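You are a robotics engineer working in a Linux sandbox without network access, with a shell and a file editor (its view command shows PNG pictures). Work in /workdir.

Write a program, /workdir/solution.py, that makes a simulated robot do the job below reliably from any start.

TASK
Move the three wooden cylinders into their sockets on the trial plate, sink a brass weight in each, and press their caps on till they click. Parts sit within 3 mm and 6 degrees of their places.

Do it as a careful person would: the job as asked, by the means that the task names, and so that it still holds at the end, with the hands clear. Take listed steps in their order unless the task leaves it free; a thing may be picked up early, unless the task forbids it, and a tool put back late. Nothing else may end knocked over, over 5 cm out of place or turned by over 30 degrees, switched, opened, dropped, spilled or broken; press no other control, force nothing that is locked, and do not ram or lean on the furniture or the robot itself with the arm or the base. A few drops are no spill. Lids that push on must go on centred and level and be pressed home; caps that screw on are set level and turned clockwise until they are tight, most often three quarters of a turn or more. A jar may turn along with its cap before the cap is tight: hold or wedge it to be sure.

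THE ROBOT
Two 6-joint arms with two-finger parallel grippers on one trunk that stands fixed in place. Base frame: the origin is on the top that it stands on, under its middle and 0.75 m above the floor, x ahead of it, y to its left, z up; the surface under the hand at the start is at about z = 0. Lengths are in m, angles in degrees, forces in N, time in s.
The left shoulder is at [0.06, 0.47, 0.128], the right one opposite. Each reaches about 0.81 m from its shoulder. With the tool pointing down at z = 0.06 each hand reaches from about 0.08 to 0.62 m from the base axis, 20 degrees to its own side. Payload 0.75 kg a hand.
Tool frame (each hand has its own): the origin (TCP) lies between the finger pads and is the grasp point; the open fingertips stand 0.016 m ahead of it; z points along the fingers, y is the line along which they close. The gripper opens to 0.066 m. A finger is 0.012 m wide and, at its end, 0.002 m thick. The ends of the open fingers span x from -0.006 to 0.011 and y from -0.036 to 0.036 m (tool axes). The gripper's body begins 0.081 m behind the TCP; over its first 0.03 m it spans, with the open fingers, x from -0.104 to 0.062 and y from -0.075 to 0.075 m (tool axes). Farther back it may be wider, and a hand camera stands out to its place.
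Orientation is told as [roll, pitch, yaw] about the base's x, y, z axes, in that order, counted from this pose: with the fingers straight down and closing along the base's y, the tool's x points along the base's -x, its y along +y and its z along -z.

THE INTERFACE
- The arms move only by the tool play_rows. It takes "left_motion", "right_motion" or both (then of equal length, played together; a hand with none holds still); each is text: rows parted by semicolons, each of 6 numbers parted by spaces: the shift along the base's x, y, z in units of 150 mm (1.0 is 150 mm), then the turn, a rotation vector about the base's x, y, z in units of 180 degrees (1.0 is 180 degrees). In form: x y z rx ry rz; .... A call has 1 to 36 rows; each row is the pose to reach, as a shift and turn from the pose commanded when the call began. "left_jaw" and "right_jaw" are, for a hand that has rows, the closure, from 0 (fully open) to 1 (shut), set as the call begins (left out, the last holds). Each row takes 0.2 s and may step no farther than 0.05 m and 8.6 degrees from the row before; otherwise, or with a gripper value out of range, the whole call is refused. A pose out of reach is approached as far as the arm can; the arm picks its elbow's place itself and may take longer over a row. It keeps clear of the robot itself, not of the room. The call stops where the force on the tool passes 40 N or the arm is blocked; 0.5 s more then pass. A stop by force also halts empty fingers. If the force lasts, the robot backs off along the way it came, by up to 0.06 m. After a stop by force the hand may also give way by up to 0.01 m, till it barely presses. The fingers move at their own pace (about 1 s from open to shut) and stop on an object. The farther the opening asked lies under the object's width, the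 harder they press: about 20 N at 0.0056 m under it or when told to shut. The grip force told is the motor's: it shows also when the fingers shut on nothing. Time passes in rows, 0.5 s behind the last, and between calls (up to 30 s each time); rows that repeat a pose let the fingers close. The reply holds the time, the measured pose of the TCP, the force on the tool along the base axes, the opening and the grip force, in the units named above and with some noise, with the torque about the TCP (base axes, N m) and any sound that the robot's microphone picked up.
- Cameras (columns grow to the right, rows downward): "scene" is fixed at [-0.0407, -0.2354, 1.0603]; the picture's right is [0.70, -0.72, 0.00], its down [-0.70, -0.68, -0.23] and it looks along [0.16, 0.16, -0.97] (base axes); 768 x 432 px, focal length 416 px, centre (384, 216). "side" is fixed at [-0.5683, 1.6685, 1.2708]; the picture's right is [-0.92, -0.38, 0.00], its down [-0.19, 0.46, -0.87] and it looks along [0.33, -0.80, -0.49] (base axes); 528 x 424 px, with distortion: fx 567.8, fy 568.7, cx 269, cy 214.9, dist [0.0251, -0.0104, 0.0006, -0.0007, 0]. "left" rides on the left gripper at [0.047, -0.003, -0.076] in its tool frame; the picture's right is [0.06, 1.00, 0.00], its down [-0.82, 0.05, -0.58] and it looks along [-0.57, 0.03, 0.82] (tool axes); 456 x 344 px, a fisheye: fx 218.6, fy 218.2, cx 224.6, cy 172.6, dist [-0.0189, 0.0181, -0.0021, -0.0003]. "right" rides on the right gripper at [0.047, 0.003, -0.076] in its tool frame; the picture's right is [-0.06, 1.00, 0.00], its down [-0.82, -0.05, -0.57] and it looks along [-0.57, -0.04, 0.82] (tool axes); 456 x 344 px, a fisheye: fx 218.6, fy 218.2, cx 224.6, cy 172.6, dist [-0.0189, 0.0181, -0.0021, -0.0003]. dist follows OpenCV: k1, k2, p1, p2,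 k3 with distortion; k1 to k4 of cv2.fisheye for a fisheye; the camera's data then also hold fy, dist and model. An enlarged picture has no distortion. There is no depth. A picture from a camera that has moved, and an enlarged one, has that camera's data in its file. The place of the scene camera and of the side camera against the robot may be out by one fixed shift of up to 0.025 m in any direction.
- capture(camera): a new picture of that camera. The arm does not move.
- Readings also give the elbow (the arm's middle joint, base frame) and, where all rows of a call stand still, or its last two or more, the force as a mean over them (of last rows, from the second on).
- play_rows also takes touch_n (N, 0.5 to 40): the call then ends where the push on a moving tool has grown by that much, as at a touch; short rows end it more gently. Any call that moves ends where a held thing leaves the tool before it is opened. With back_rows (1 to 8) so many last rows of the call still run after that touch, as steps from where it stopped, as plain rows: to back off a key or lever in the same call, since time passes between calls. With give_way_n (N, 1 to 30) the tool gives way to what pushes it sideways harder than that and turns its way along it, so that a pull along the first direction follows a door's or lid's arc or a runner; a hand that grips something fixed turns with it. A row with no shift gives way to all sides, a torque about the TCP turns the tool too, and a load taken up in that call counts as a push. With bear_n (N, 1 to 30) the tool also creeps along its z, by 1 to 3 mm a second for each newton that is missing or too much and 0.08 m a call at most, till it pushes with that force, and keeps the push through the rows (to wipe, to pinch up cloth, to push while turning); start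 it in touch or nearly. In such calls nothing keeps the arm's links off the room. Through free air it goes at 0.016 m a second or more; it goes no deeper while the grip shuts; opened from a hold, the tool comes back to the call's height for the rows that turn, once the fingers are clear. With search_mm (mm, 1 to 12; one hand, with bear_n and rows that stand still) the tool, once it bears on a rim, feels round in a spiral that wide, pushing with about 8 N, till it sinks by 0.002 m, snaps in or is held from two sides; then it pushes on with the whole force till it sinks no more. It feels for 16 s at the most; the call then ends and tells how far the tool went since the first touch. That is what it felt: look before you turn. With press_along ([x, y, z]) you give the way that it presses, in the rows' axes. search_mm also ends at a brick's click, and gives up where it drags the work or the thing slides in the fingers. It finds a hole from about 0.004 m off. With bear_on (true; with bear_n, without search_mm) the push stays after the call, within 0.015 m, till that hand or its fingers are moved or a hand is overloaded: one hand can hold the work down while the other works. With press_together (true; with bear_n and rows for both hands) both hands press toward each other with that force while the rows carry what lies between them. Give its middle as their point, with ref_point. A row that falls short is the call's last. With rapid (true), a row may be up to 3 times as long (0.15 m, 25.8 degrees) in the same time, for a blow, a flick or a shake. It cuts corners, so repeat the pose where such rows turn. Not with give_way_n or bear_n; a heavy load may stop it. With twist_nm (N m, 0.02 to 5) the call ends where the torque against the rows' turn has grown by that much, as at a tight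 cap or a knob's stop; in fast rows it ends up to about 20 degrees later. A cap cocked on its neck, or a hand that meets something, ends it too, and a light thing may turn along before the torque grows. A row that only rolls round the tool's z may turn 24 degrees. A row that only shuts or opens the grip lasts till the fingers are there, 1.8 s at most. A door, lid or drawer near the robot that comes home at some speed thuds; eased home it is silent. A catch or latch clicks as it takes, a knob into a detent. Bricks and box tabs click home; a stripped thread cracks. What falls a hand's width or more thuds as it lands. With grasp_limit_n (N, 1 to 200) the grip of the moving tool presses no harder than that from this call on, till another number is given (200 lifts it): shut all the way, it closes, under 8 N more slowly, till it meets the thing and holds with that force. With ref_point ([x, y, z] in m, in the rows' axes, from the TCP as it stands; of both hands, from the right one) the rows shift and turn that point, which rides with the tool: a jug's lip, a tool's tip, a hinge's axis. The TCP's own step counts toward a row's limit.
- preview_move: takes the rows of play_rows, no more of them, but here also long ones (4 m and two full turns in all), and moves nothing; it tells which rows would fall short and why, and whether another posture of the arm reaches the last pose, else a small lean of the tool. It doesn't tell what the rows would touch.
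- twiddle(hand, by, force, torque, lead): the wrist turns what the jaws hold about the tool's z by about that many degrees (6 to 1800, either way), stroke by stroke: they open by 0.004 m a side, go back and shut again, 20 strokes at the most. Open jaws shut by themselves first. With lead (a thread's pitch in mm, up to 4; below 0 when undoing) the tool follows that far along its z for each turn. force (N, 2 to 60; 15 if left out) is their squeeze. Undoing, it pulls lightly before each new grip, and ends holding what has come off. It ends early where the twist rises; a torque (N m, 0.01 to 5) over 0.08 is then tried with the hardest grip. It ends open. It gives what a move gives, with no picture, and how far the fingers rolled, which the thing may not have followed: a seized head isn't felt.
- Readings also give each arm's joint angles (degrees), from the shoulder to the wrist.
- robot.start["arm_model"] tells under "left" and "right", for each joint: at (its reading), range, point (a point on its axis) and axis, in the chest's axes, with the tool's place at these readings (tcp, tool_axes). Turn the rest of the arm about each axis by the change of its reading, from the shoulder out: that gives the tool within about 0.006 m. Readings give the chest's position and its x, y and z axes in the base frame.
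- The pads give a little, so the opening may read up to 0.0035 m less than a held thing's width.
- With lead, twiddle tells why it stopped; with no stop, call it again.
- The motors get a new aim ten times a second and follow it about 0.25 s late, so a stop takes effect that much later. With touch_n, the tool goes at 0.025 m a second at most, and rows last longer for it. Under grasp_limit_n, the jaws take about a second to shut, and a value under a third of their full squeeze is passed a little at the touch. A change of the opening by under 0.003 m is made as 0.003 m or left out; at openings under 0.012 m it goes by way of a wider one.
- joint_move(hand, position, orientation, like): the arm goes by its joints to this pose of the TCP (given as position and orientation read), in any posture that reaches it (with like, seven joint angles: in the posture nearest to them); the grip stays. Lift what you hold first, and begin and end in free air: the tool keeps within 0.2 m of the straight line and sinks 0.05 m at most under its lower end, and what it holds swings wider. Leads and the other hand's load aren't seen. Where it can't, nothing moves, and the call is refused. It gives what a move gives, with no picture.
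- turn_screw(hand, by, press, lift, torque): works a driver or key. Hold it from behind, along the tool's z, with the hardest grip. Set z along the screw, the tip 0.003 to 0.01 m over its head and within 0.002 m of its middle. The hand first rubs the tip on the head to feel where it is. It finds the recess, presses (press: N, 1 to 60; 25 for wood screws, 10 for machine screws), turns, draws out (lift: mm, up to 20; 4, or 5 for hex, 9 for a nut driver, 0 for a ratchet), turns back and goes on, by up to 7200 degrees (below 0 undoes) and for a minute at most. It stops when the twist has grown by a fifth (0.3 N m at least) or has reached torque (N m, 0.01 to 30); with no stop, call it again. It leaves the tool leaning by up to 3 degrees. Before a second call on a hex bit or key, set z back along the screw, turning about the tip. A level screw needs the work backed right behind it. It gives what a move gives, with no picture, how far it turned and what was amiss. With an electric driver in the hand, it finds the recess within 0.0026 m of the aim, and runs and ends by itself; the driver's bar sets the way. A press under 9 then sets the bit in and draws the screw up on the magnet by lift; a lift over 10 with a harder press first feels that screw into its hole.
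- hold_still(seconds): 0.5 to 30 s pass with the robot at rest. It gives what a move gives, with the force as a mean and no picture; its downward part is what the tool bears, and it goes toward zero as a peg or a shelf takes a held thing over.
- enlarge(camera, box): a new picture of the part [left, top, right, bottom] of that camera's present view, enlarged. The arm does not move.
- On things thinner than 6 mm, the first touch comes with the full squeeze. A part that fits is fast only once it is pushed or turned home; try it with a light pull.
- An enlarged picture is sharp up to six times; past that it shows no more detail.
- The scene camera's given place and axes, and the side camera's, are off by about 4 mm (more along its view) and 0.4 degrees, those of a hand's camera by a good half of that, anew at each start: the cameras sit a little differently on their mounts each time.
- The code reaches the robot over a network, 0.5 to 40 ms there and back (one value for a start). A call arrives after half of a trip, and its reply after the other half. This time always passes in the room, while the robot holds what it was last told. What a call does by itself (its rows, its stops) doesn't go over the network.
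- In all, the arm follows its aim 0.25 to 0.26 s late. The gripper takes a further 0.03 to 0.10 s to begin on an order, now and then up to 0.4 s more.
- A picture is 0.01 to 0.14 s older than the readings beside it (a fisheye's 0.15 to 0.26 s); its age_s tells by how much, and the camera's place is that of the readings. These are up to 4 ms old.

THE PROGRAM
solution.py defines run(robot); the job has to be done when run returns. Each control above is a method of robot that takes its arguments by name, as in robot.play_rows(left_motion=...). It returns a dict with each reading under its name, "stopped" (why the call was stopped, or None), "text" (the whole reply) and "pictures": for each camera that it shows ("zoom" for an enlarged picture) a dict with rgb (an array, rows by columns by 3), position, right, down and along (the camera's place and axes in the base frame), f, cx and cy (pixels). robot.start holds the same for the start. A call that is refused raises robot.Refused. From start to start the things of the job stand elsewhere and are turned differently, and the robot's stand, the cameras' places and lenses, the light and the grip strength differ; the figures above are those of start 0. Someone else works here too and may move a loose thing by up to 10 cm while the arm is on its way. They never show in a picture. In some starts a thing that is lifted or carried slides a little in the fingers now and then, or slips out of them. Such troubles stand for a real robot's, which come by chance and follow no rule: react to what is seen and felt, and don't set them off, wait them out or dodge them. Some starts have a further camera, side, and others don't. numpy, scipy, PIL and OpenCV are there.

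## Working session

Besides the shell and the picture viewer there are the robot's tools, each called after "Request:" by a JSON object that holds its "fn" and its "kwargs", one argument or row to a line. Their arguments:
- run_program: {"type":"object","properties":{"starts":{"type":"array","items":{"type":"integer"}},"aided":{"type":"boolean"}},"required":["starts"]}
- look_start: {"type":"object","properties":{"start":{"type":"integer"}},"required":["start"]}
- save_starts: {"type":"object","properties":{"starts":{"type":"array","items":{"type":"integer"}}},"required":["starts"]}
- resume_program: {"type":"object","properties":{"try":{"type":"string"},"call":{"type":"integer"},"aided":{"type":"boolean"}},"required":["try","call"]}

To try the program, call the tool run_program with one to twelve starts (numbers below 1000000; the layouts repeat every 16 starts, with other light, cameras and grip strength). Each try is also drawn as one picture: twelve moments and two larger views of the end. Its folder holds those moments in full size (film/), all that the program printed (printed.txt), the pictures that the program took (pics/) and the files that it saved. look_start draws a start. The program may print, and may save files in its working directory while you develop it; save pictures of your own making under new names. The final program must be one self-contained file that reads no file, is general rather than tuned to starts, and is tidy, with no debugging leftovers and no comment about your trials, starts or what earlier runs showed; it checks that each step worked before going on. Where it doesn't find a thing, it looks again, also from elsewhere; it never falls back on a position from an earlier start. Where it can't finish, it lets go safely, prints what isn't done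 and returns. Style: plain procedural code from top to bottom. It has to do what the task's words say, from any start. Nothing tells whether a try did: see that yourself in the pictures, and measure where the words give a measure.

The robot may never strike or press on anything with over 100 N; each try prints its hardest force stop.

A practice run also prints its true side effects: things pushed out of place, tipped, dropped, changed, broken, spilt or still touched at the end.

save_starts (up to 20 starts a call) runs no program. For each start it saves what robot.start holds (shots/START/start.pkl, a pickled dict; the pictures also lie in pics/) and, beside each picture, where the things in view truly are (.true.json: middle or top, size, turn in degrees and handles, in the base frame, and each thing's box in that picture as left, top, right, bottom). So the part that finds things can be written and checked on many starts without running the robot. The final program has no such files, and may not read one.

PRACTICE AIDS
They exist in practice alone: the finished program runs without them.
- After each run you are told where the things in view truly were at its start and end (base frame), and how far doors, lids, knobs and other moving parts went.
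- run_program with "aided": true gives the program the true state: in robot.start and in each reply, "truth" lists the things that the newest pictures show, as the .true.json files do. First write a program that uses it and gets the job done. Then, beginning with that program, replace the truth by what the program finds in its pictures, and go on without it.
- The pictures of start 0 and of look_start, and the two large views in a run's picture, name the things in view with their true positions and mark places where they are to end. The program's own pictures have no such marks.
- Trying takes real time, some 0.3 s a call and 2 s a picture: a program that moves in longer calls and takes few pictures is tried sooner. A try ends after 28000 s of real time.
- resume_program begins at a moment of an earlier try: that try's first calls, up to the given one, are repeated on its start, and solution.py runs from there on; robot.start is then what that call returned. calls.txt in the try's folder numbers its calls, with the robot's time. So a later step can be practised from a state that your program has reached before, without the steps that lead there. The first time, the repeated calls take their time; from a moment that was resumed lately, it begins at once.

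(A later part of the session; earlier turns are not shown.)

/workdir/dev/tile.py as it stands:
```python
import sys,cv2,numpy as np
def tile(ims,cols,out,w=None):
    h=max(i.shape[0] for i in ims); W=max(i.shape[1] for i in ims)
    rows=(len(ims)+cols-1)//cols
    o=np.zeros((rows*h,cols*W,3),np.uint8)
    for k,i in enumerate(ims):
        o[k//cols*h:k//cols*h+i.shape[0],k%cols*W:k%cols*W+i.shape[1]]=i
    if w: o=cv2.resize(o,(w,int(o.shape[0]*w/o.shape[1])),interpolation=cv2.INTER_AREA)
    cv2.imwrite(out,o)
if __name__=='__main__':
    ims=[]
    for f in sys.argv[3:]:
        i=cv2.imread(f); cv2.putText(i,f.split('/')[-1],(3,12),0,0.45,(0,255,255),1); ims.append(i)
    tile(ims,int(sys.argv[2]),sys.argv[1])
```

```bash
cd /workdir && ls -la . src dev runs && cat src/10_head.py src/20_models.py
```

```text
.:
total 48
drwxr-xr-x  9 agent agent 4096 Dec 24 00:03 .
drwxr-xr-x 22 root  root  4096 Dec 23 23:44 ..
drwxr-xr-x  2 agent agent 4096 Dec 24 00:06 dev
drwxr-xr-x  2 agent agent 4096 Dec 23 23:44 pics
drwxr-xr-x  8 agent agent 4096 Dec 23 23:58 runs
drwxr-xr-x 18 agent agent 4096 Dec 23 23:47 shots
-rw-r--r--  1 agent agent 4365 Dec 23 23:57 solution.py
drwxr-xr-x  2 agent agent 4096 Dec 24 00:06 src
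drwxr-xr-x  3 agent agent 4096 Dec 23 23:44 start0
drwxr-xr-x  2 agent agent 4096 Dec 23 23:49 tmp

dev:
total 56
drwxr-xr-x 2 agent agent 4096 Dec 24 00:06 .
drwxr-xr-x 9 agent agent 4096 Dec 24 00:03 ..
-rw-r--r-- 1 agent agent 3037 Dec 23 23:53 base0.py
-rw-r--r-- 1 agent agent  945 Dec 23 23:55 col.py
-rw-r--r-- 1 agent agent  286 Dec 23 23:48 common.py
-rw-r--r-- 1 agent agent 3769 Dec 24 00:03 dimfit.py
-rw-r--r-- 1 agent agent 6324 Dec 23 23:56 dims.py
-rw-r--r-- 1 agent agent 2258 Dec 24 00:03 fing.py
-rw-r--r-- 1 agent agent 1236 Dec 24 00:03 lib.py
-rw-r--r-- 1 agent agent  938 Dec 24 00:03 t1.py
-rw-r--r-- 1 agent agent  990 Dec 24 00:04 t2.py
-rw-r--r-- 1 agent agent 1171 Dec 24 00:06 t3.py
-rw-r--r-- 1 agent agent  622 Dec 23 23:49 tile.py

runs:
total 32
drwxr-xr-x 8 agent agent 4096 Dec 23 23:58 .
drwxr-xr-x 9 agent agent 4096 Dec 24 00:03 ..
drwxr-xr-x 4 agent agent 4096 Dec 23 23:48 002_start5
drwxr-xr-x 4 agent agent 4096 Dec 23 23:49 003_start5
drwxr-xr-x 4 agent agent 4096 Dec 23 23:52 004_start5
drwxr-xr-x 4 agent agent 4096 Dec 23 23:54 005_start2
drwxr-xr-x 4 agent agent 4096 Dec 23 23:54 005_start5
drwxr-xr-x 4 agent agent 4096 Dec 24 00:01 006_start9

src:
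total 40
drwxr-xr-x 2 agent agent  4096 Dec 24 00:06 .
drwxr-xr-x 9 agent agent  4096 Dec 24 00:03 ..
-rw-r--r-- 1 agent agent  2862 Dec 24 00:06 10_head.py
-rw-r--r-- 1 agent agent  7989 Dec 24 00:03 20_models.py
-rw-r--r-- 1 agent agent 10619 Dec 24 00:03 30_pictures.py
-rw-r--r-- 1 agent agent  5790 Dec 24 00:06 40_finding.py
"""Cylinder trial: tubes into their sockets, a weight into each, then the caps.

The scene camera maps the table. The arms are soft and read some degrees off, so
every grasp and every fit is steered by the hand's camera: models of the plate,
the parts and the fingers are fitted to the edges in its pictures.
Lengths are in metres and angles in radians unless a name says otherwise.
"""
import cv2
import numpy as np
from scipy.interpolate import BSpline
from scipy.spatial import ConvexHull
from scipy.spatial.transform import Rotation

MM = 0.001
DEG = np.pi / 180
UP = np.array([0.0, 0.0, 1.0])
HANDS = ("left", "right")

# The parts, each from large to small.
SIZES = ("large", "medium", "small")
RADIUS = {"tube": (0.026, 0.022, 0.018), "weight": (0.0151, 0.0119, 0.0089), "cap": (0.0265, 0.0225, 0.0185)}
HEIGHT = {"tube": (0.18, 0.15, 0.12), "weight": (0.051,) * 3, "cap": (0.032,) * 3}
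NECK_STEP, NECK_HEIGHT = 0.003, 0.014
BORE_PLAY, BORE_DEPTH = 0.0008, 0.052
WEIGHT_CHAMFER = 0.001
FOOT_CHAMFER = 0.001

# The plate, with its origin under the middle socket and y toward the red one.
PLATE_BACK, PLATE_FRONT, PLATE_HALF, PLATE_TOP = -0.055, 0.0497, 0.1498, 0.008
SOCKET_PITCH, SOCKET_PLAY, SOCKET_WALL, SOCKET_TOP, SOCKET_CHAMFER = 0.095, 0.001, 0.0054, 0.0278, 0.0015
SOCKET_COLOURS = ("red", "yellow", "blue")

# A finger's sections in tool axes: x from, x to, y from, y to (beyond half the opening), z.
FINGER_TIP = (-0.00164, 0.00815, 0.0, 0.00217, 0.016)
FINGER_ROOT = (-0.0268, 0.02255, 0.0069, 0.0326, -0.055)


# ---------------------------------------------------------------- geometry

def unit(v):
    return v / np.maximum(np.linalg.norm(v, axis=-1, keepdims=True), 1e-12)


def turn(vector):
    return Rotation.from_rotvec(vector).as_matrix()


def turn_vector(matrix):
    return Rotation.from_matrix(matrix).as_rotvec()


def swing(a, b):
    """The shortest rotation that takes direction a to direction b."""
    axis = np.cross(a, b)
    return turn(unit(axis) * np.arctan2(np.linalg.norm(axis), a @ b))


def about_y(a):
    return np.array([[np.cos(a), 0, np.sin(a)], [0, 1, 0], [-np.sin(a), 0, np.cos(a)]])


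def about_z(a):
    return np.array([[np.cos(a), -np.sin(a), 0], [np.sin(a), np.cos(a), 0], [0, 0, 1]])


def pose(at, rot=np.eye(3)):
    matrix = np.eye(4)
    matrix[:3, :3], matrix[:3, 3] = rot, at
    return matrix


def carry(frame, points):
    return points @ frame[:3, :3].T + frame[:3, 3]


def nudge(frame, step):
    """A pose shifted by step[:3] and turned about its own origin by step[3:]."""
    return pose(frame[:3, 3] + step[:3], turn(step[3:]) @ frame[:3, :3])


def gap(frame, goal):
    """The step that nudges frame onto goal."""
    return np.r_[goal[:3, 3] - frame[:3, 3], turn_vector(goal[:3, :3] @ frame[:3, :3].T)]


def ramp(x, zero, one):
    return np.clip((x - zero) / (one - zero), 0, 1)


# ---------------------------------------------------------------- models of the things

# Every face of a model, with the material that it shows.
FACES = {"table": "grey", "wood": "wood", "rim": "wood", "bore": "wood", "brass": "brass", "skirt": "grey",
         "lid": "grey", "plate": "black", "finger": "black", "knuckle": "black",
         "red": "red", "yellow": "yellow", "blue": "blue"}


def ring(face, inner, outer, low, high, y=0.0):
    return {"face": face, "inner": inner, "outer": outer, "low": low, "high": high, "centre": np.array([0, y, 0])}


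def block(face, first, second):
    """The solid between two rectangles, each given as x from, x to, y from, y to, z."""
    corners = np.array([(x, y, z) for x0, x1, y0, y1, z in (first, second)
                        for x, y in ((x0, y0), (x1, y0), (x1, y1), (x0, y1))])
    return {"face": face, "corners": corners, "planes": np.unique(ConvexHull(corners).equations.round(9), axis=0)}


def make_part(kind, size, frame):
    r, h = RADIUS[kind][size], HEIGHT[kind][size]
    if kind == "tube":
        bore, neck, floor = RADIUS["weight"][size] + BORE_PLAY, r - NECK_STEP, h - BORE_DEPTH
        solids = [ring("wood", 0, r - FOOT_CHAMFER, 0, FOOT_CHAMFER),
                  ring("wood", bore, r, FOOT_CHAMFER, h - NECK_HEIGHT),
                  ring("wood", bore, neck, h - NECK_HEIGHT, h - 1e-5), ring("rim", bore, neck, h - 1e-5, h),
                  ring("bore", bore - 1e-5, bore, floor, h), ring("bore", 0, bore, floor - MM, floor)]
    elif kind == "weight":
        solids = [ring("brass", 0, r, WEIGHT_CHAMFER, h - WEIGHT_CHAMFER), ring("brass", 0, r - WEIGHT_CHAMFER, 0, h)]
    else:
        solids = [ring("skirt", 0, r, 0, h - 1e-5), ring("lid", 0, r, h - 1e-5, h)]
    return {"kind": kind, "size": size, "radius": r, "height": h, "pose": frame, "solids": solids}


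def make_plate(frame):
    outline = (PLATE_BACK, PLATE_FRONT, -PLATE_HALF, PLATE_HALF)
    solids = [block("plate", (*outline, 0), (*outline, PLATE_TOP))]
    for size, colour in enumerate(SOCKET_COLOURS):
        inner, y = RADIUS["tube"][size] + SOCKET_PLAY, (1 - size) * SOCKET_PITCH
        lip = SOCKET_TOP - SOCKET_CHAMFER
        solids += [ring(colour, inner, inner + SOCKET_WALL, PLATE_TOP, lip, y),
                   ring(colour, inner + SOCKET_CHAMFER, inner + SOCKET_WALL, lip, SOCKET_TOP, y)]
    return {"kind": "plate", "pose": frame, "solids": solids}


def make_fingers(frame, opening):
    solids = []
    for side in (-1, 1):
        sections = [(x0, x1, side * (opening / 2 + y0), side * (opening / 2 + y1), z) for x0, x1, y0, y1, z in
                    (FINGER_TIP, FINGER_ROOT, (0.0, 0.03, 0.005, 0.036, -0.04), (-0.06, 0.032, 0.005, 0.036, -0.08))]
        solids += [block("finger", *sections[:2]), block("knuckle", *sections[2:])]
    return {"kind": "fingers", "pose": frame, "solids": solids, "in_hand": True}


def hit(solid, eye, rays):
    """How far each ray runs from the eye until it meets the solid (all in the solid's axes)."""
    with np.errstate(divide="ignore", invalid="ignore"):
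        if "planes" in solid:
            slope = solid["planes"][:, :3] @ rays.T
            run = -(solid["planes"] @ np.r_[eye, 1])[:, None] / slope
            enter, leave = np.where(slope < 0, run, -np.inf).max(0), np.where(slope > 0, run, np.inf).min(0)
        else:
            eye = eye - solid["centre"]
            flat = rays[:, 0] ** 2 + rays[:, 1] ** 2
            nearest = -(rays[:, :2] @ eye[:2]) / flat
            miss = eye[:2] @ eye[:2] - nearest ** 2 * flat
            outer, inner = (np.sqrt((solid[key] ** 2 - miss) / flat) for key in ("outer", "inner"))
            low, high = ((solid[key] - eye[2]) / rays[:, 2] for key in ("low", "high"))
            enter = np.maximum(nearest - outer, np.minimum(low, high))
            leave = np.minimum(nearest + outer, np.maximum(low, high))
            enter = np.where(abs(enter - nearest) < inner, nearest + inner, enter)
        return np.where((enter < leave) & (enter > 0), enter, np.inf)


def cast(things, eye, rays):
    """For each ray, the distance to what it meets first, and that thing's number and face."""
    depth, owner, face = np.full(len(rays), 9.0), np.full(len(rays), -1), np.full(len(rays), "table", "U8")
    for number, thing in enumerate(things):
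        rot = thing["pose"][:3, :3]
        local_eye, local_rays = (eye - thing["pose"][:3, 3]) @ rot, rays @ rot
        near = np.arange(len(rays))
        if "radius" in thing:
            middle = UP * thing["height"] / 2 - local_eye
            reach = thing["radius"] ** 2 + thing["height"] ** 2 / 4
            near = near[middle @ middle - (local_rays @ middle) ** 2 < 1.01 * reach]
        for solid in thing["solids"]:
            run = hit(solid, local_eye, local_rays[near])
            first = run < depth[near]
            depth[near[first]], owner[near[first]], face[near[first]] = run[first], number, solid["face"]
    return depth, owner, face


def contour(solid, eye, spacing):
    """Points and tangents along every curve of a solid that may show as an edge."""
    lines, curves = [], []
    if "planes" in solid:
        c = solid["corners"]
        for i in range(4):
            lines += [(c[i], c[(i + 1) % 4]), (c[i + 4], c[(i + 1) % 4 + 4]), (c[i], c[i + 4])]
    else:
        centre, levels = solid["centre"], {round(solid["low"], 4), round(solid["high"], 4)}
        for radius in {solid["inner"], solid["outer"]} - {0}:
            for z in levels:
                count = int(np.clip(2 * np.pi * radius / spacing / np.linalg.norm(centre + z * UP - eye), 12, 90))
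                a = np.arange(count) * 2 * np.pi / count
                curves.append((centre + np.c_[radius * np.cos(a), radius * np.sin(a), np.full(count, z)],
                               np.c_[-np.sin(a), np.cos(a), np.zeros(count)]))
        x, y = (eye - centre)[:2]
        if np.hypot(x, y) > solid["outer"]:
            for a in np.arctan2(y, x) + np.array([-1, 1]) * np.arccos(solid["outer"] / np.hypot(x, y)):
                foot = centre + solid["outer"] * np.array([np.cos(a), np.sin(a), 0])
                lines.append((foot + solid["low"] * UP, foot + solid["high"] * UP))
    for a, b in lines:
        count = int(min(np.linalg.norm(unit(a - eye) - unit(b - eye)) / spacing, 40))
        share = (np.arange(count)[:, None] + 0.5) / max(count, 1)
        curves.append((a + share * (b - a), np.tile(unit(b - a), (count, 1))))
    return curves


def expected_edges(things, wanted, eye, spacing):
    """The visible edges of the wanted things, as points with normals that lead off the face."""
    points, tangents, owner, face = [], [], [], []
    for number in wanted:
        frame = things[number]["pose"]
        for solid in things[number]["solids"]:
            if solid["face"] not in ("bore", "knuckle"):
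                for p, t in contour(solid, (eye - frame[:3, 3]) @ frame[:3, :3], spacing):
                    points.append(carry(frame, p))
                    tangents.append(t @ frame[:3, :3].T)
                    owner += [number] * len(p)
                    face += [solid["face"]] * len(p)
    points, owner, face = np.vstack(points), np.array(owner), np.array(face)
    normals = unit(np.cross(np.vstack(tangents), points - eye))
    rays = unit(np.vstack([points - 1e-4 * normals, points + 1e-4 * normals]) - eye)
    depth, met, met_face = (a.reshape(2, -1) for a in cast(things, eye, rays))
    on = (met == owner) & (met_face == face)
    beyond = np.where(on[0], met_face[1], met_face[0])
    keep = (on[0] != on[1]) & (np.where(on[0], depth[1], depth[0]) > np.linalg.norm(points - eye, axis=1) - MM)
    keep &= ~(np.isin(beyond, ("rim", "lid", "knuckle")) & (met[0] == met[1]))
    keep &= ~(np.isin(face, ("plate", "finger")) & (beyond != "table"))
    return {"point": points[keep], "normal": np.where(on[0, :, None], normals, -normals)[keep],
            "owner": owner[keep], "face": face[keep], "beyond": beyond[keep]}
```

```bash
cd /workdir && cat src/30_pictures.py src/40_finding.py
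```

```text
# ---------------------------------------------------------------- pictures

def camera_pose(picture):
    axes = np.array([picture["right"], picture["down"], picture["along"]]).T
    return pose(picture["position"], Rotation.from_matrix(axes).as_matrix())


def grey_of(picture):
    """The colour that the grey table and walls have in a whole picture."""
    rgb = picture["rgb"][::3, ::3].reshape(-1, 3).astype(float)
    rgb = rgb[(rgb.max(1) > 0.5 * np.percentile(rgb.max(1), 80)) & (np.ptp(rgb, axis=1) < 0.45 * rgb.max(1))]
    tint = np.median(rgb / rgb.mean(1, keepdims=True), axis=0)
    return tint * np.median(rgb.mean(1))


def make_view(picture, grey):
    """A picture with its colours scaled so that the table is about (1, 1, 1)."""
    image = cv2.GaussianBlur((picture["rgb"] / grey).astype(np.float32), (0, 0), 0.7)
    return {"image": image, "focal": np.array([picture["f"], picture.get("fy", picture["f"])]),
            "centre": np.array([picture["cx"], picture["cy"]]) - 0.5,
            "fisheye": picture["dist"] if picture.get("model") == "fisheye" else None}


def pixels(view, camera, points):
    """Where points show in a view, and whether they lie within it."""
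    local = (points - camera[:3, 3]) @ camera[:3, :3]
    off = np.maximum(np.hypot(local[..., 0], local[..., 1]), 1e-9)
    angle = np.arctan2(off, local[..., 2])
    if view["fisheye"] is None:
        scale = 1 / np.maximum(local[..., 2], 1e-4)
    else:
        scale = angle * np.polyval([*view["fisheye"][::-1], 1], angle ** 2) / off
    uv = local[..., :2] * scale[..., None] * view["focal"] + view["centre"]
    rows, columns = view["image"].shape[:2]
    inside = (uv[..., 0] > 1) & (uv[..., 0] < columns - 2) & (uv[..., 1] > 1) & (uv[..., 1] < rows - 2)
    return uv, inside & (angle < 60 * DEG)


def colours(view, camera, points):
    uv, inside = pixels(view, camera, points)
    flat = np.resize(uv.astype(np.float32), (inside.size // 1000 + 1, 1000, 2))
    rgb = cv2.remap(view["image"], flat, None, cv2.INTER_LINEAR, borderMode=cv2.BORDER_REPLICATE)
    return rgb.reshape(-1, 3)[:inside.size].reshape(*inside.shape, 3), inside


def tone(rgb):
    """Brightness, red over green, and green over blue."""
    total = rgb[..., 0] + rgb[..., 1] + rgb[..., 2] + 0.06
    return total / 3, (rgb[..., 0] - rgb[..., 1]) / total, (rgb[..., 1] - rgb[..., 2]) / total


def likeness(material, rgb):
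    """How well colours suit a material, from 0 to 1."""
    light, red, gold = tone(rgb)
    if material == "black":
        return ramp(light, 0.65, 0.45) * ramp(np.hypot(red, gold) * light, 0.07, 0.04)
    if material == "grey":
        return ramp(light, 0.4, 0.6) * ramp(np.hypot(red, gold), 0.08, 0.045)
    if material == "red":
        return ramp(red, 0.15, 0.25) * ramp(gold, 0.15, 0.08) * ramp(light, 0.12, 0.22)
    if material == "blue":
        return ramp(gold, -0.07, -0.13) * ramp(light, 0.1, 0.2)
    warm = ramp(red, 0.3, 0.22) * ramp(light, 0.12, 0.25)
    if material == "yellow":
        return warm * ramp(gold, 0.18, 0.27)
    if material == "brass":
        return warm * ramp(gold - 0.7 * red, 0.075, 0.115)
    return warm * ramp(gold, 0.035, 0.07) * ramp(red, 0.01, 0.035) * ramp(gold - 0.7 * red, 0.14, 0.1)


def edge_quality(face, beyond, inner, outer):
    """How well the colours on both sides suit an edge from a face to what lies beyond, from 0 to 1."""
    material = FACES[face]
    (light, red, gold), (light_out, red_out, gold_out) = tone(inner), tone(outer)
    step, hue = np.log(light / light_out), np.hypot(red - red_out, gold - gold_out)
    if material == "black":
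        change = ramp(-step, 0.3, 0.7)
    elif face == "lid":
        change = np.maximum(ramp(step, 0.02, 0.12), ramp(hue, 0.04, 0.08))
    elif face == "skirt":
        change = np.maximum(ramp(abs(step), 0.04, 0.2), ramp(hue, 0.04, 0.08))
    elif material == FACES[beyond]:
        change = ramp(step, 0.1, 0.35) if beyond == "bore" else ramp(step, 0.04, 0.2)
    else:
        change = np.maximum(ramp(hue, 0.03, 0.07), ramp(step, 0.6, 1.0))
    return likeness(material, inner) * change


def edge_qualities(edges, inner, outer):
    quality = np.zeros(inner.shape[:-1])
    for face, beyond in set(zip(edges["face"], edges["beyond"])):
        rows = (edges["face"] == face) & (edges["beyond"] == beyond)
        quality[rows] = edge_quality(face, beyond, inner[rows], outer[rows])
    return quality


def some(edges, rows):
    return {key: value[rows] for key, value in edges.items()}


def find_edges(views, camera, edges, reach):
    """Look across each expected edge, up to the angle reach, in the sharpest view that shows it.

    Gives the angle by which it lies off, how good it is (-1: not in view) and the angle of a pixel there.
    """
    count = len(edges["point"])
    offset, quality, grain = np.zeros(count), np.full(count, -1.0), np.ones(count)
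    rays = unit(edges["point"] - camera[:3, 3])
    for view in sorted(views, key=lambda v: -v["focal"][0]):
        step = max(0.8 / view["focal"][0], reach / 14)
        half = max(int(np.ceil(reach / step)), 2)
        across = np.arange(-half - 4, half + 5) * step
        rows = np.nonzero((quality < 0) & pixels(view, camera, edges["point"])[1])[0]
        line = camera[:3, 3] + rays[rows, None] + across[:, None] * edges["normal"][rows, None]
        rgb, inside = colours(view, camera, line)
        rows, rgb = rows[inside.all(1)], rgb[inside.all(1)]
        slope = np.linalg.norm(rgb[:, 4:-2] - rgb[:, 2:-4], axis=2)
        before, here, after = slope[:, :-2], slope[:, 1:-1], slope[:, 2:]
        inner, outer = (rgb[:, 1:-7] + rgb[:, 2:-6]) / 2, (rgb[:, 6:-2] + rgb[:, 7:-1]) / 2
        good = edge_qualities(some(edges, rows), inner, outer) * (here >= before) * (here > after)
        merit = good * here / (here + 0.1) * np.exp(-(across[4:-4] / (half * step)) ** 2)
        best = np.arange(len(rows)), merit.argmax(1)
        fine = (after - before)[best] / np.maximum(2 * (2 * here - before - after)[best], 1e-6)
        offset[rows] = across[4:-4][best[1]] + step * np.clip(fine, -0.5, 0.5)
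        quality[rows], grain[rows] = good[best], 1 / view["focal"][0]
    return offset, quality, grain


def fit(views, camera, things, freedom, reaches, spacing=0.016):
    """Fit the camera and the things to the edges in views that were taken from one place.

    freedom maps "camera" or a thing's number to the covariance of its pose; what it does not name stays,
    and things in the hand move with the camera. The things get their new poses, the share of their
    edges that were found ("support") and the number in view ("shown").
    Gives the camera's pose and covariance.
    """
    camera = {"pose": camera}
    bodies = [camera if key == "camera" else things[key] for key in freedom]
    stiffness = np.zeros((6 * len(bodies),) * 2)
    for k, covariance in enumerate(freedom.values()):
        stiffness[6 * k:6 * k + 6, 6 * k:6 * k + 6] = np.linalg.inv(covariance)
    in_hand = np.array([thing.get("in_hand", False) for thing in things])
    wanted = [n for n, thing in enumerate(things) if n in freedom or ("camera" in freedom and not in_hand[n])]
    moved = np.zeros(len(stiffness))
    for reach in reaches:
        eye = camera["pose"][:3, 3]
        edges = expected_edges(things, wanted, eye, spacing)
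        offset, quality, grain = find_edges(views, camera["pose"], edges, reach)
        distance = np.linalg.norm(edges["point"] - eye, axis=1)
        noise = np.hypot(0.6 * grain, 0.15 * MM / distance)
        columns = []
        for key, body in zip(freedom, bodies):
            share = -1.0 * ~in_hand[edges["owner"]] if key == "camera" else edges["owner"] == key
            lever = np.cross(edges["point"] - body["pose"][:3, 3], edges["normal"])
            columns.append(np.c_[edges["normal"], lever] * (share / distance)[:, None])
        slope, step = np.hstack(columns), np.zeros(len(moved))
        for width in np.geomspace(reach, reach / 8, 8):
            rest = offset - slope @ step
            weight = ramp(quality, 0.2, 0.8) / noise ** 2 / (1 + (rest / np.maximum(width, 2 * noise)) ** 2) ** 2
            normal = slope.T @ (slope * weight[:, None]) + stiffness
            step = np.linalg.solve(normal, slope.T @ (weight * offset) - stiffness @ moved)
        moved += step
        before = camera["pose"]
        for k, body in enumerate(bodies):
            body["pose"] = nudge(body["pose"], step[6 * k:6 * k + 6])
        for number in np.nonzero(in_hand)[0]:
            things[number]["pose"] = camera["pose"] @ np.linalg.inv(before) @ things[number]["pose"]
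    found = (quality > 0.3) & (abs(offset - slope @ step) < 2.5 * noise)
    for number in wanted:
        shown = (edges["owner"] == number) & (quality >= 0)
        firm = shown & ((edges["face"] != "skirt") | found)
        things[number].update(shown=int(shown.sum()), support=found[firm].sum() / max(firm.sum(), 1))
    covariance = np.linalg.inv(normal)
    for k, body in enumerate(bodies):
        body["covariance"] = covariance[6 * k:6 * k + 6, 6 * k:6 * k + 6]
    return camera["pose"], camera.get("covariance")


def spread(sideways, upward, lean, spin):
    """The covariance of a pose, from standard deviations in mm and degrees."""
    return np.diag(np.array([sideways * MM, sideways * MM, upward * MM, lean * DEG, lean * DEG, spin * DEG]) ** 2)


def aim(view, camera, things, wanted, reach):
    """Turn a camera, by up to the angle reach each way, until the wanted things lie on their colours."""
    eye = camera[:3, 3]
    edges = expected_edges(things, wanted, eye, 0.03)
    edges = some(edges, pixels(view, camera, edges["point"])[1] & (edges["beyond"] != "bore"))
    if len(edges["point"]) == 0:
        return camera
    edges = some(edges, slice(None, None, len(edges["point"]) // 150 + 1))
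    rays, margin = unit(edges["point"] - eye), 0.6 * DEG
    middle = unit(rays.mean(0))
    side = unit(np.cross(middle, camera[:3, 1]))
    grid = np.arange(-round(reach / margin / 1.4), round(reach / margin / 1.4) + 1) * margin * 1.4
    rolls = np.arange(-int(reach / DEG / 2.5), int(reach / DEG / 2.5) + 1) * 2.5 * DEG
    trials = np.stack(np.meshgrid(grid, grid, rolls), -1).reshape(-1, 3) @ [side, np.cross(middle, side), middle]
    inner, outer = (colours(view, camera, eye + (turn(trials) @ (rays + s * edges["normal"]).T).transpose(2, 0, 1))[0]
                    for s in (-margin, margin))
    merit = edge_qualities(edges, inner, outer).mean(0) - 0.04 * (np.linalg.norm(trials, axis=1) / reach) ** 2
    return nudge(camera, np.r_[0, 0, 0, -trials[merit.argmax()]])


# ---------------------------------------------------------------- finding things in a picture

LEAFLET_HALF, LEAFLET_HEIGHT, LEAFLET_RUN, LEAFLET_DEPTH = 0.21, 0.265, 0.134, 0.2
ON_TABLE = spread(6, 0.05, 0.02, 1)


def table_grid(centre, half_x, half_y, step):
    x, y = np.meshgrid(np.arange(-half_x, half_x + step, step), np.arange(-half_y, half_y + step, step))
    return np.stack([x + centre[0], y + centre[1], np.zeros_like(x)], -1)


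def circle(count):
    a = np.arange(count) * 2 * np.pi / count
    return np.c_[np.cos(a), np.sin(a), np.zeros(count)]


def peaks(places, merit, apart, least, most):
    """The numbers of the best places that lie apart from each other."""
    found, merit = [], merit.copy()
    while len(found) < most and len(merit) and merit.max() > least:
        found.append(merit.argmax())
        merit[np.linalg.norm(places - places[found[-1]], axis=1) < apart] = -1
    return found


def spot_plate(view, camera):
    """The plate, roughly, from the row of its three coloured rings; None if they do not show."""
    grid = table_grid((0.3, 0), 0.35, 0.5, 0.003).reshape(-1, 3) + SOCKET_TOP * UP

    def ring_merit(size, centres):
        radius = RADIUS["tube"][size] + SOCKET_PLAY + SOCKET_WALL / 2
        on, off = (likeness(SOCKET_COLOURS[size], colours(view, camera, centres[:, None] + r * circle(12))[0]).mean(1)
                   for r in (radius, radius + 0.015))
        return on - off

    rings = []
    for size in (0, 2):
        merit = ring_merit(size, grid)
        rings.append([(grid[n], merit[n]) for n in peaks(grid, merit, 0.03, 0.15, 6)])
    best, plate = 0.9, None
    for red, red_merit in rings[0]:
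        for blue, blue_merit in rings[1]:
            middle, row = (red + blue) / 2, red - blue
            merit = red_merit + blue_merit + ring_merit(1, middle[None])[0]
            if abs(np.linalg.norm(row) - 2 * SOCKET_PITCH) < 0.025 and merit > best:
                best, plate = merit, make_plate(pose(middle * [1, 1, 0], about_z(np.arctan2(-row[0], row[1]))))
    return plate


def spot_leaflet(view, camera):
    """The pose of the middle of the leaflet's front edge, from the border of its bright sheet, or None."""
    share = np.linspace(0.06, 0.94, 9)[:, None]
    slope, side = np.array([LEAFLET_RUN, 0, LEAFLET_HEIGHT]), np.array([0, 1, 0])
    border = np.vstack([(2 * share - 1) * LEAFLET_HALF * side, 0.7 * share[::2] * slope + LEAFLET_HALF * side,
                        0.7 * share[::2] * slope - LEAFLET_HALF * side])
    outward = np.repeat([-unit(slope), side, -side], [9, 5, 5], axis=0)
    paper = dict(view, image=cv2.morphologyEx(view["image"], cv2.MORPH_CLOSE, np.ones((3, 3))))
    best, at, yaw = 0, np.array([0.5, 0, 0]), 0.0
    for half, step, margin, yaws in ((0.3, 0.012, 0.016, np.arange(-18, 19, 3)), (0.02, 0.004, 0.008, range(-3, 4))):
        grid, best = table_grid(at, half, half, step).reshape(-1, 3), 0
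        for trial in yaw + np.array(yaws) * DEG:
            (inner, seen), (outer, _) = (colours(paper, camera, grid[:, None] + (border + s * outward) @ about_z(trial).T)
                                         for s in (-margin, margin))
            light = tone(inner)[0]
            merit = (seen * ramp(light, 1.0, 1.2) * ramp(light / tone(outer)[0], 1.08, 1.3)
                     * likeness("grey", inner) * ramp(tone(outer)[0], 0.3, 0.6)).mean(1)
            if merit.max() > best:
                best, at, yaw = merit.max(), grid[merit.argmax()], trial
    return pose(at, about_z(yaw)) if best > 0.3 else None


def standing_merit(view, camera, kind, size, places):
    """How well the outline of a part that stood at each of these places would suit the view."""
    radius, height, eye = RADIUS[kind][size], HEIGHT[kind][size], camera[:3, 3]
    face = {"tube": "wood", "weight": "brass", "cap": "lid"}[kind]
    rgb, seen = colours(view, camera, places + UP * height * (1 if kind == "cap" else 0.6))
    rows = np.nonzero(seen & (likeness(FACES[face], rgb) > 0.1))[0]
    away = unit((places[rows] - eye) * [1, 1, 0])[:, None]
    forth, left = np.vstack([circle(14)[:, :2], [(0, 1), (0, -1)] * 3]).T
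    level = np.r_[forth[:14] > 0, 0.2, 0.2, 0.5, 0.5, 0.8, 0.8]
    if kind == "cap":
        forth, left, level = forth[:14], left[:14], np.ones(14)
    outward = forth[:, None] * away + left[:, None] * np.cross(UP, away)
    pixel = np.linalg.norm(places[rows] - eye, axis=1)[:, None, None] / view["focal"][0]
    margin = np.maximum(0.004 if kind == "tube" else 0.0025, 1.4 * pixel)
    axis = places[rows, None] + level[:, None] * height * UP
    (inner, _), (outer, seen) = (colours(view, camera, axis + (radius + s * margin) * outward) for s in (-1, 1))
    merit = np.zeros(len(places))
    merit[rows] = np.where(seen, edge_quality(face, "table", inner, outer), 0.3).mean(1)
    return merit


def fit_standing(views, camera, others, kind, size, centre, reach):
    """The best fit of a part that stands on the table within reach of centre, or None."""
    places = table_grid(centre, reach, reach, 0.002 if reach < 0.1 else 0.003).reshape(-1, 3)
    for other in others:
        if "radius" in other and not other.get("in_hand"):
            places = places[np.linalg.norm(places - other["pose"][:3, 3], axis=1) > other["radius"]]
    merit, best = standing_merit(views[0], camera, kind, size, places), None
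    for n in peaks(places, merit, 0.015, 0.35, 3):
        part = make_part(kind, size, pose(places[n]))
        distance = np.linalg.norm(places[n] + UP * part["height"] / 2 - camera[:3, 3])
        fit(views, camera, [part, *others], {0: ON_TABLE}, np.array([5, 3, 1.5]) * MM / distance, 0.003 / distance)
        if part["shown"] >= 12 and (best is None or part["support"] > best["support"]):
            best = part
    return best
```

```bash
cd /workdir && cat dev/base0.py dev/lib.py dev/common.py dev/t3.py
```

```text
import numpy as np, pickle, time, cv2
from scipy.spatial.transform import Rotation as Ro
R0=np.diag([-1.,1,-1])
SH={'left':np.array([0.06,0.47,0.128]),'right':np.array([0.06,-0.47,0.128])}
UP=np.hypot(0.05955,0.3); UA=np.arctan2(0.05955,0.3); FO=0.3; HA=0.1997
def rot(axis,a):
    v=np.zeros(3); v['xyz'.index(axis)]=a
    return Ro.from_rotvec(v).as_matrix()
def fk(h,q):
    A=rot('z',q[0]); e=SH[h]+A@rot('y',q[1])@[0,0,UP]; B=A@rot('y',q[1]+q[2]); w=e+B@[0,0,FO]
    R=B@rot('z',q[3])@rot('y',q[4])@rot('z',q[5])
    return w+R[:,2]*HA,R
def ik(h,p,R):
    w=p-R[:,2]*HA-SH[h]; d=np.linalg.norm(w)
    if d>UP+FO-1e-4: return None
    q0=np.arctan2(w[1],w[0])
    q1=np.arctan2(np.hypot(w[0],w[1]),w[2])-np.arccos((UP**2+d*d-FO**2)/(2*UP*d))
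    q2=np.pi-np.arccos((UP**2+FO**2-d*d)/(2*UP*FO))
    M=(rot('z',q0)@rot('y',q1+q2)).T@R
    return np.array([q0,q1,q2,np.arctan2(M[1,2],M[0,2]),np.arccos(M[2,2]),np.arctan2(M[2,1],-M[2,0])])
def rpose(S,h): return np.array(S[h+'_position']),Ro.from_euler('xyz',S[h+'_orientation'],degrees=True).as_matrix()@R0
def ori(yaw,tilt=0): return Ro.from_euler('yz',[-tilt,yaw],degrees=True).as_matrix()@R0
def proj0(pic,P):
    c=(np.atleast_2d(P)-pic['position'])@np.array([pic['right'],pic['down'],pic['along']]).T
    if pic.get('model')=='fisheye':
        r=np.hypot(c[:,0],c[:,1]);t=np.arctan2(r,c[:,2]);k=pic['dist']
        xy=c[:,:2]*(t*(1+k[0]*t**2+k[1]*t**4+k[2]*t**6+k[3]*t**8)/r)[:,None]
    else: xy=c[:,:2]/c[:,2:]
    return xy*[pic['f'],pic.get('fy',pic['f'])]+[pic['cx'],pic['cy']]
LOG=[];S={};CMD={};G={}
def init(robot):
    G['robot']=robot; S.update(robot.start); LOG.append(('start',{},robot.start))
    for h in SH: CMD[h]=rpose(S,h)
def call(name,tag='',**k):
    r=getattr(G['robot'],name)(**k); k['tag']=tag; k['cmd']=dict(CMD)
    LOG.append((name,k,r))
    if 'left_position' in r: S.update(r)
    return r
def play(h,poses,tag='',**k):
    p0,Ra=CMD[h]
    rows=[np.r_[(p-p0)/0.15,Ro.from_matrix(R@Ra.T).as_rotvec()/np.pi] for p,R in poses]
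    CMD[h]=poses[-1]
    if 'jaw' in k: k[h+'_jaw']=k.pop('jaw')
    return call('play_rows',tag=tag,**{h+'_motion':'; '.join(' '.join('%.6f'%v for v in r) for r in rows)},**k)
def go(h,p,R,hold=1,step=0.03,**k):
    p=np.array(p,float);p0,Ra=CMD[h]; w=Ro.from_matrix(R@Ra.T).as_rotvec()
    n=int(max(1,np.ceil(max(np.linalg.norm(p-p0)/step,np.degrees(np.linalg.norm(w))/7))))
    return play(h,[(p0+(p-p0)*t,Ro.from_rotvec(w*t).as_matrix()@Ra) for t in np.minimum(1,np.arange(1,n+hold+1)/n)],**k)
def zoomat(cam,P,k=6,tag='',pic=None):
    pic=pic or G['robot'].start['pictures'][cam]; H,W=pic['rgb'].shape[:2]; u,v=proj0(pic,P)[0]
    if not(0<u<W and 0<v<H): return
    w,hh=W/k,H/k; l=np.clip(u-w/2,0,W-w); t=np.clip(v-hh/2,0,H-hh)
    return call('enlarge',tag=tag,camera=cam,box=[int(l),int(t),int(l+w),int(t+hh)])
def park():
    for h in SH:
        p,R=CMD[h]; go(h,[p[0]-0.02,p[1]+0.1*(SH[h][1]-p[1]),max(p[2],0.26)],R)
        go(h,[0.28,SH[h][1]*1.08,0.32],R0)
def save(): pickle.dump(LOG,open('log.pkl','wb'))
import glob,pickle,json,time,sys
for _f in sorted(glob.glob('/workdir/src/*.py')): exec(compile(open(_f).read(),_f,'exec'))
np.set_printoptions(precision=2,suppress=True,linewidth=200)
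from common import load,truth
from tile import tile
KN={'tall wooden cylinder':('tube',0),'medium wooden cylinder':('tube',1),'short wooden cylinder':('tube',2),'large brass weight':('weight',0),'medium brass weight':('weight',1),'small brass weight':('weight',2),'large cylinder cap':('cap',0),'medium cylinder cap':('cap',1),'small cylinder cap':('cap',2)}
def true_parts(s):
    T=truth(s); return [make_part(*KN[n],pose([*T[n]['centre'][:2],0])) for n in KN]
def draw(view,camera,things,scale=1,spacing=0.016,reach=0.01):
    o=np.clip(view['image'][:,:,::-1]*150,0,255).astype('u1'); o=cv2.resize(o,None,fx=scale,fy=scale,interpolation=cv2.INTER_CUBIC)
    e=expected_edges(things,range(len(things)),camera[:3,3],spacing); off,q,g=find_edges([view],camera,e,reach)
    uv,ins=pixels(view,camera,e['point'])
    for u,a,b,c in zip(uv[ins],off[ins],q[ins],g[ins]):
        cv2.circle(o,tuple((((u+.5)*scale-.5)*16).astype(int).tolist()),14,(0,255,0) if b>.3 and abs(a)<1.5*c else (255,255,0) if b>.3 else (255,0,255),-1,cv2.LINE_AA,4)
    return o
import pickle, json, glob, numpy as np, cv2
def load(s):
    return pickle.load(open(f'/workdir/shots/{s}/start.pkl','rb'))
def truth(s):
    T={}
    for f in glob.glob(f'/workdir/shots/{s}/pics/*.true.json'):
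        for t in json.load(open(f))['things']: T[t['name']]=t
    return T
from lib import *
for s in range(16):
    p=load(s)['pictures']['scene'];v=make_view(p,grey_of(p));c=camera_pose(p);t0=time.time()
    pl=spot_plate(v,c);t1=time.time();lf=spot_leaflet(v,c);t2=time.time();T=truth(s)
    off=pl['pose'][:2,3]-np.round((pl['pose'][:2,3]-[.315,.03])/.05)*.05-[.315,.03] if pl else np.zeros(2)
    o=f'{s} plate {None if pl is None else (pl["pose"][:2,3]*1e3).round()} off {(off*1e3).round()} '
    if lf is not None and 'leaflet' in T:
        o+=f"leaf {((np.r_[T['leaflet']['centre'][:2]+off,0]-lf[:3,3])@lf[:3,:3]*1e3).round()[:2]} {turn_vector(lf[:3,:3])[2]/DEG-90-T['leaflet']['yaw']:.0f}"
    else:o+=str(lf is not None)
    g=table_grid((0.28,0),.4,.62,.003).reshape(-1,3);tp=true_parts(s)
    for kind in RADIUS:
        M=np.array([standing_merit(v,c,kind,z,g) for z in range(3)]);m=M.max(0);o+='\n   '+kind
        for n in peaks(g,m,.03,.45,7):
            d=[np.linalg.norm(t['pose'][:2,3]+off-g[n,:2]) if t['kind']==kind else 9 for t in tp]
            o+=f" {m[n]:.2f}"+(f"[{M[:,n].argmax()}/{np.argmin(d)%3}]" if min(d)<.025 else f"x({g[n,0]:.2f},{g[n,1]:.2f})")
    print(o,f'| {t1-t0:.1f} {t2-t1:.1f} {time.time()-t2:.1f}')
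```

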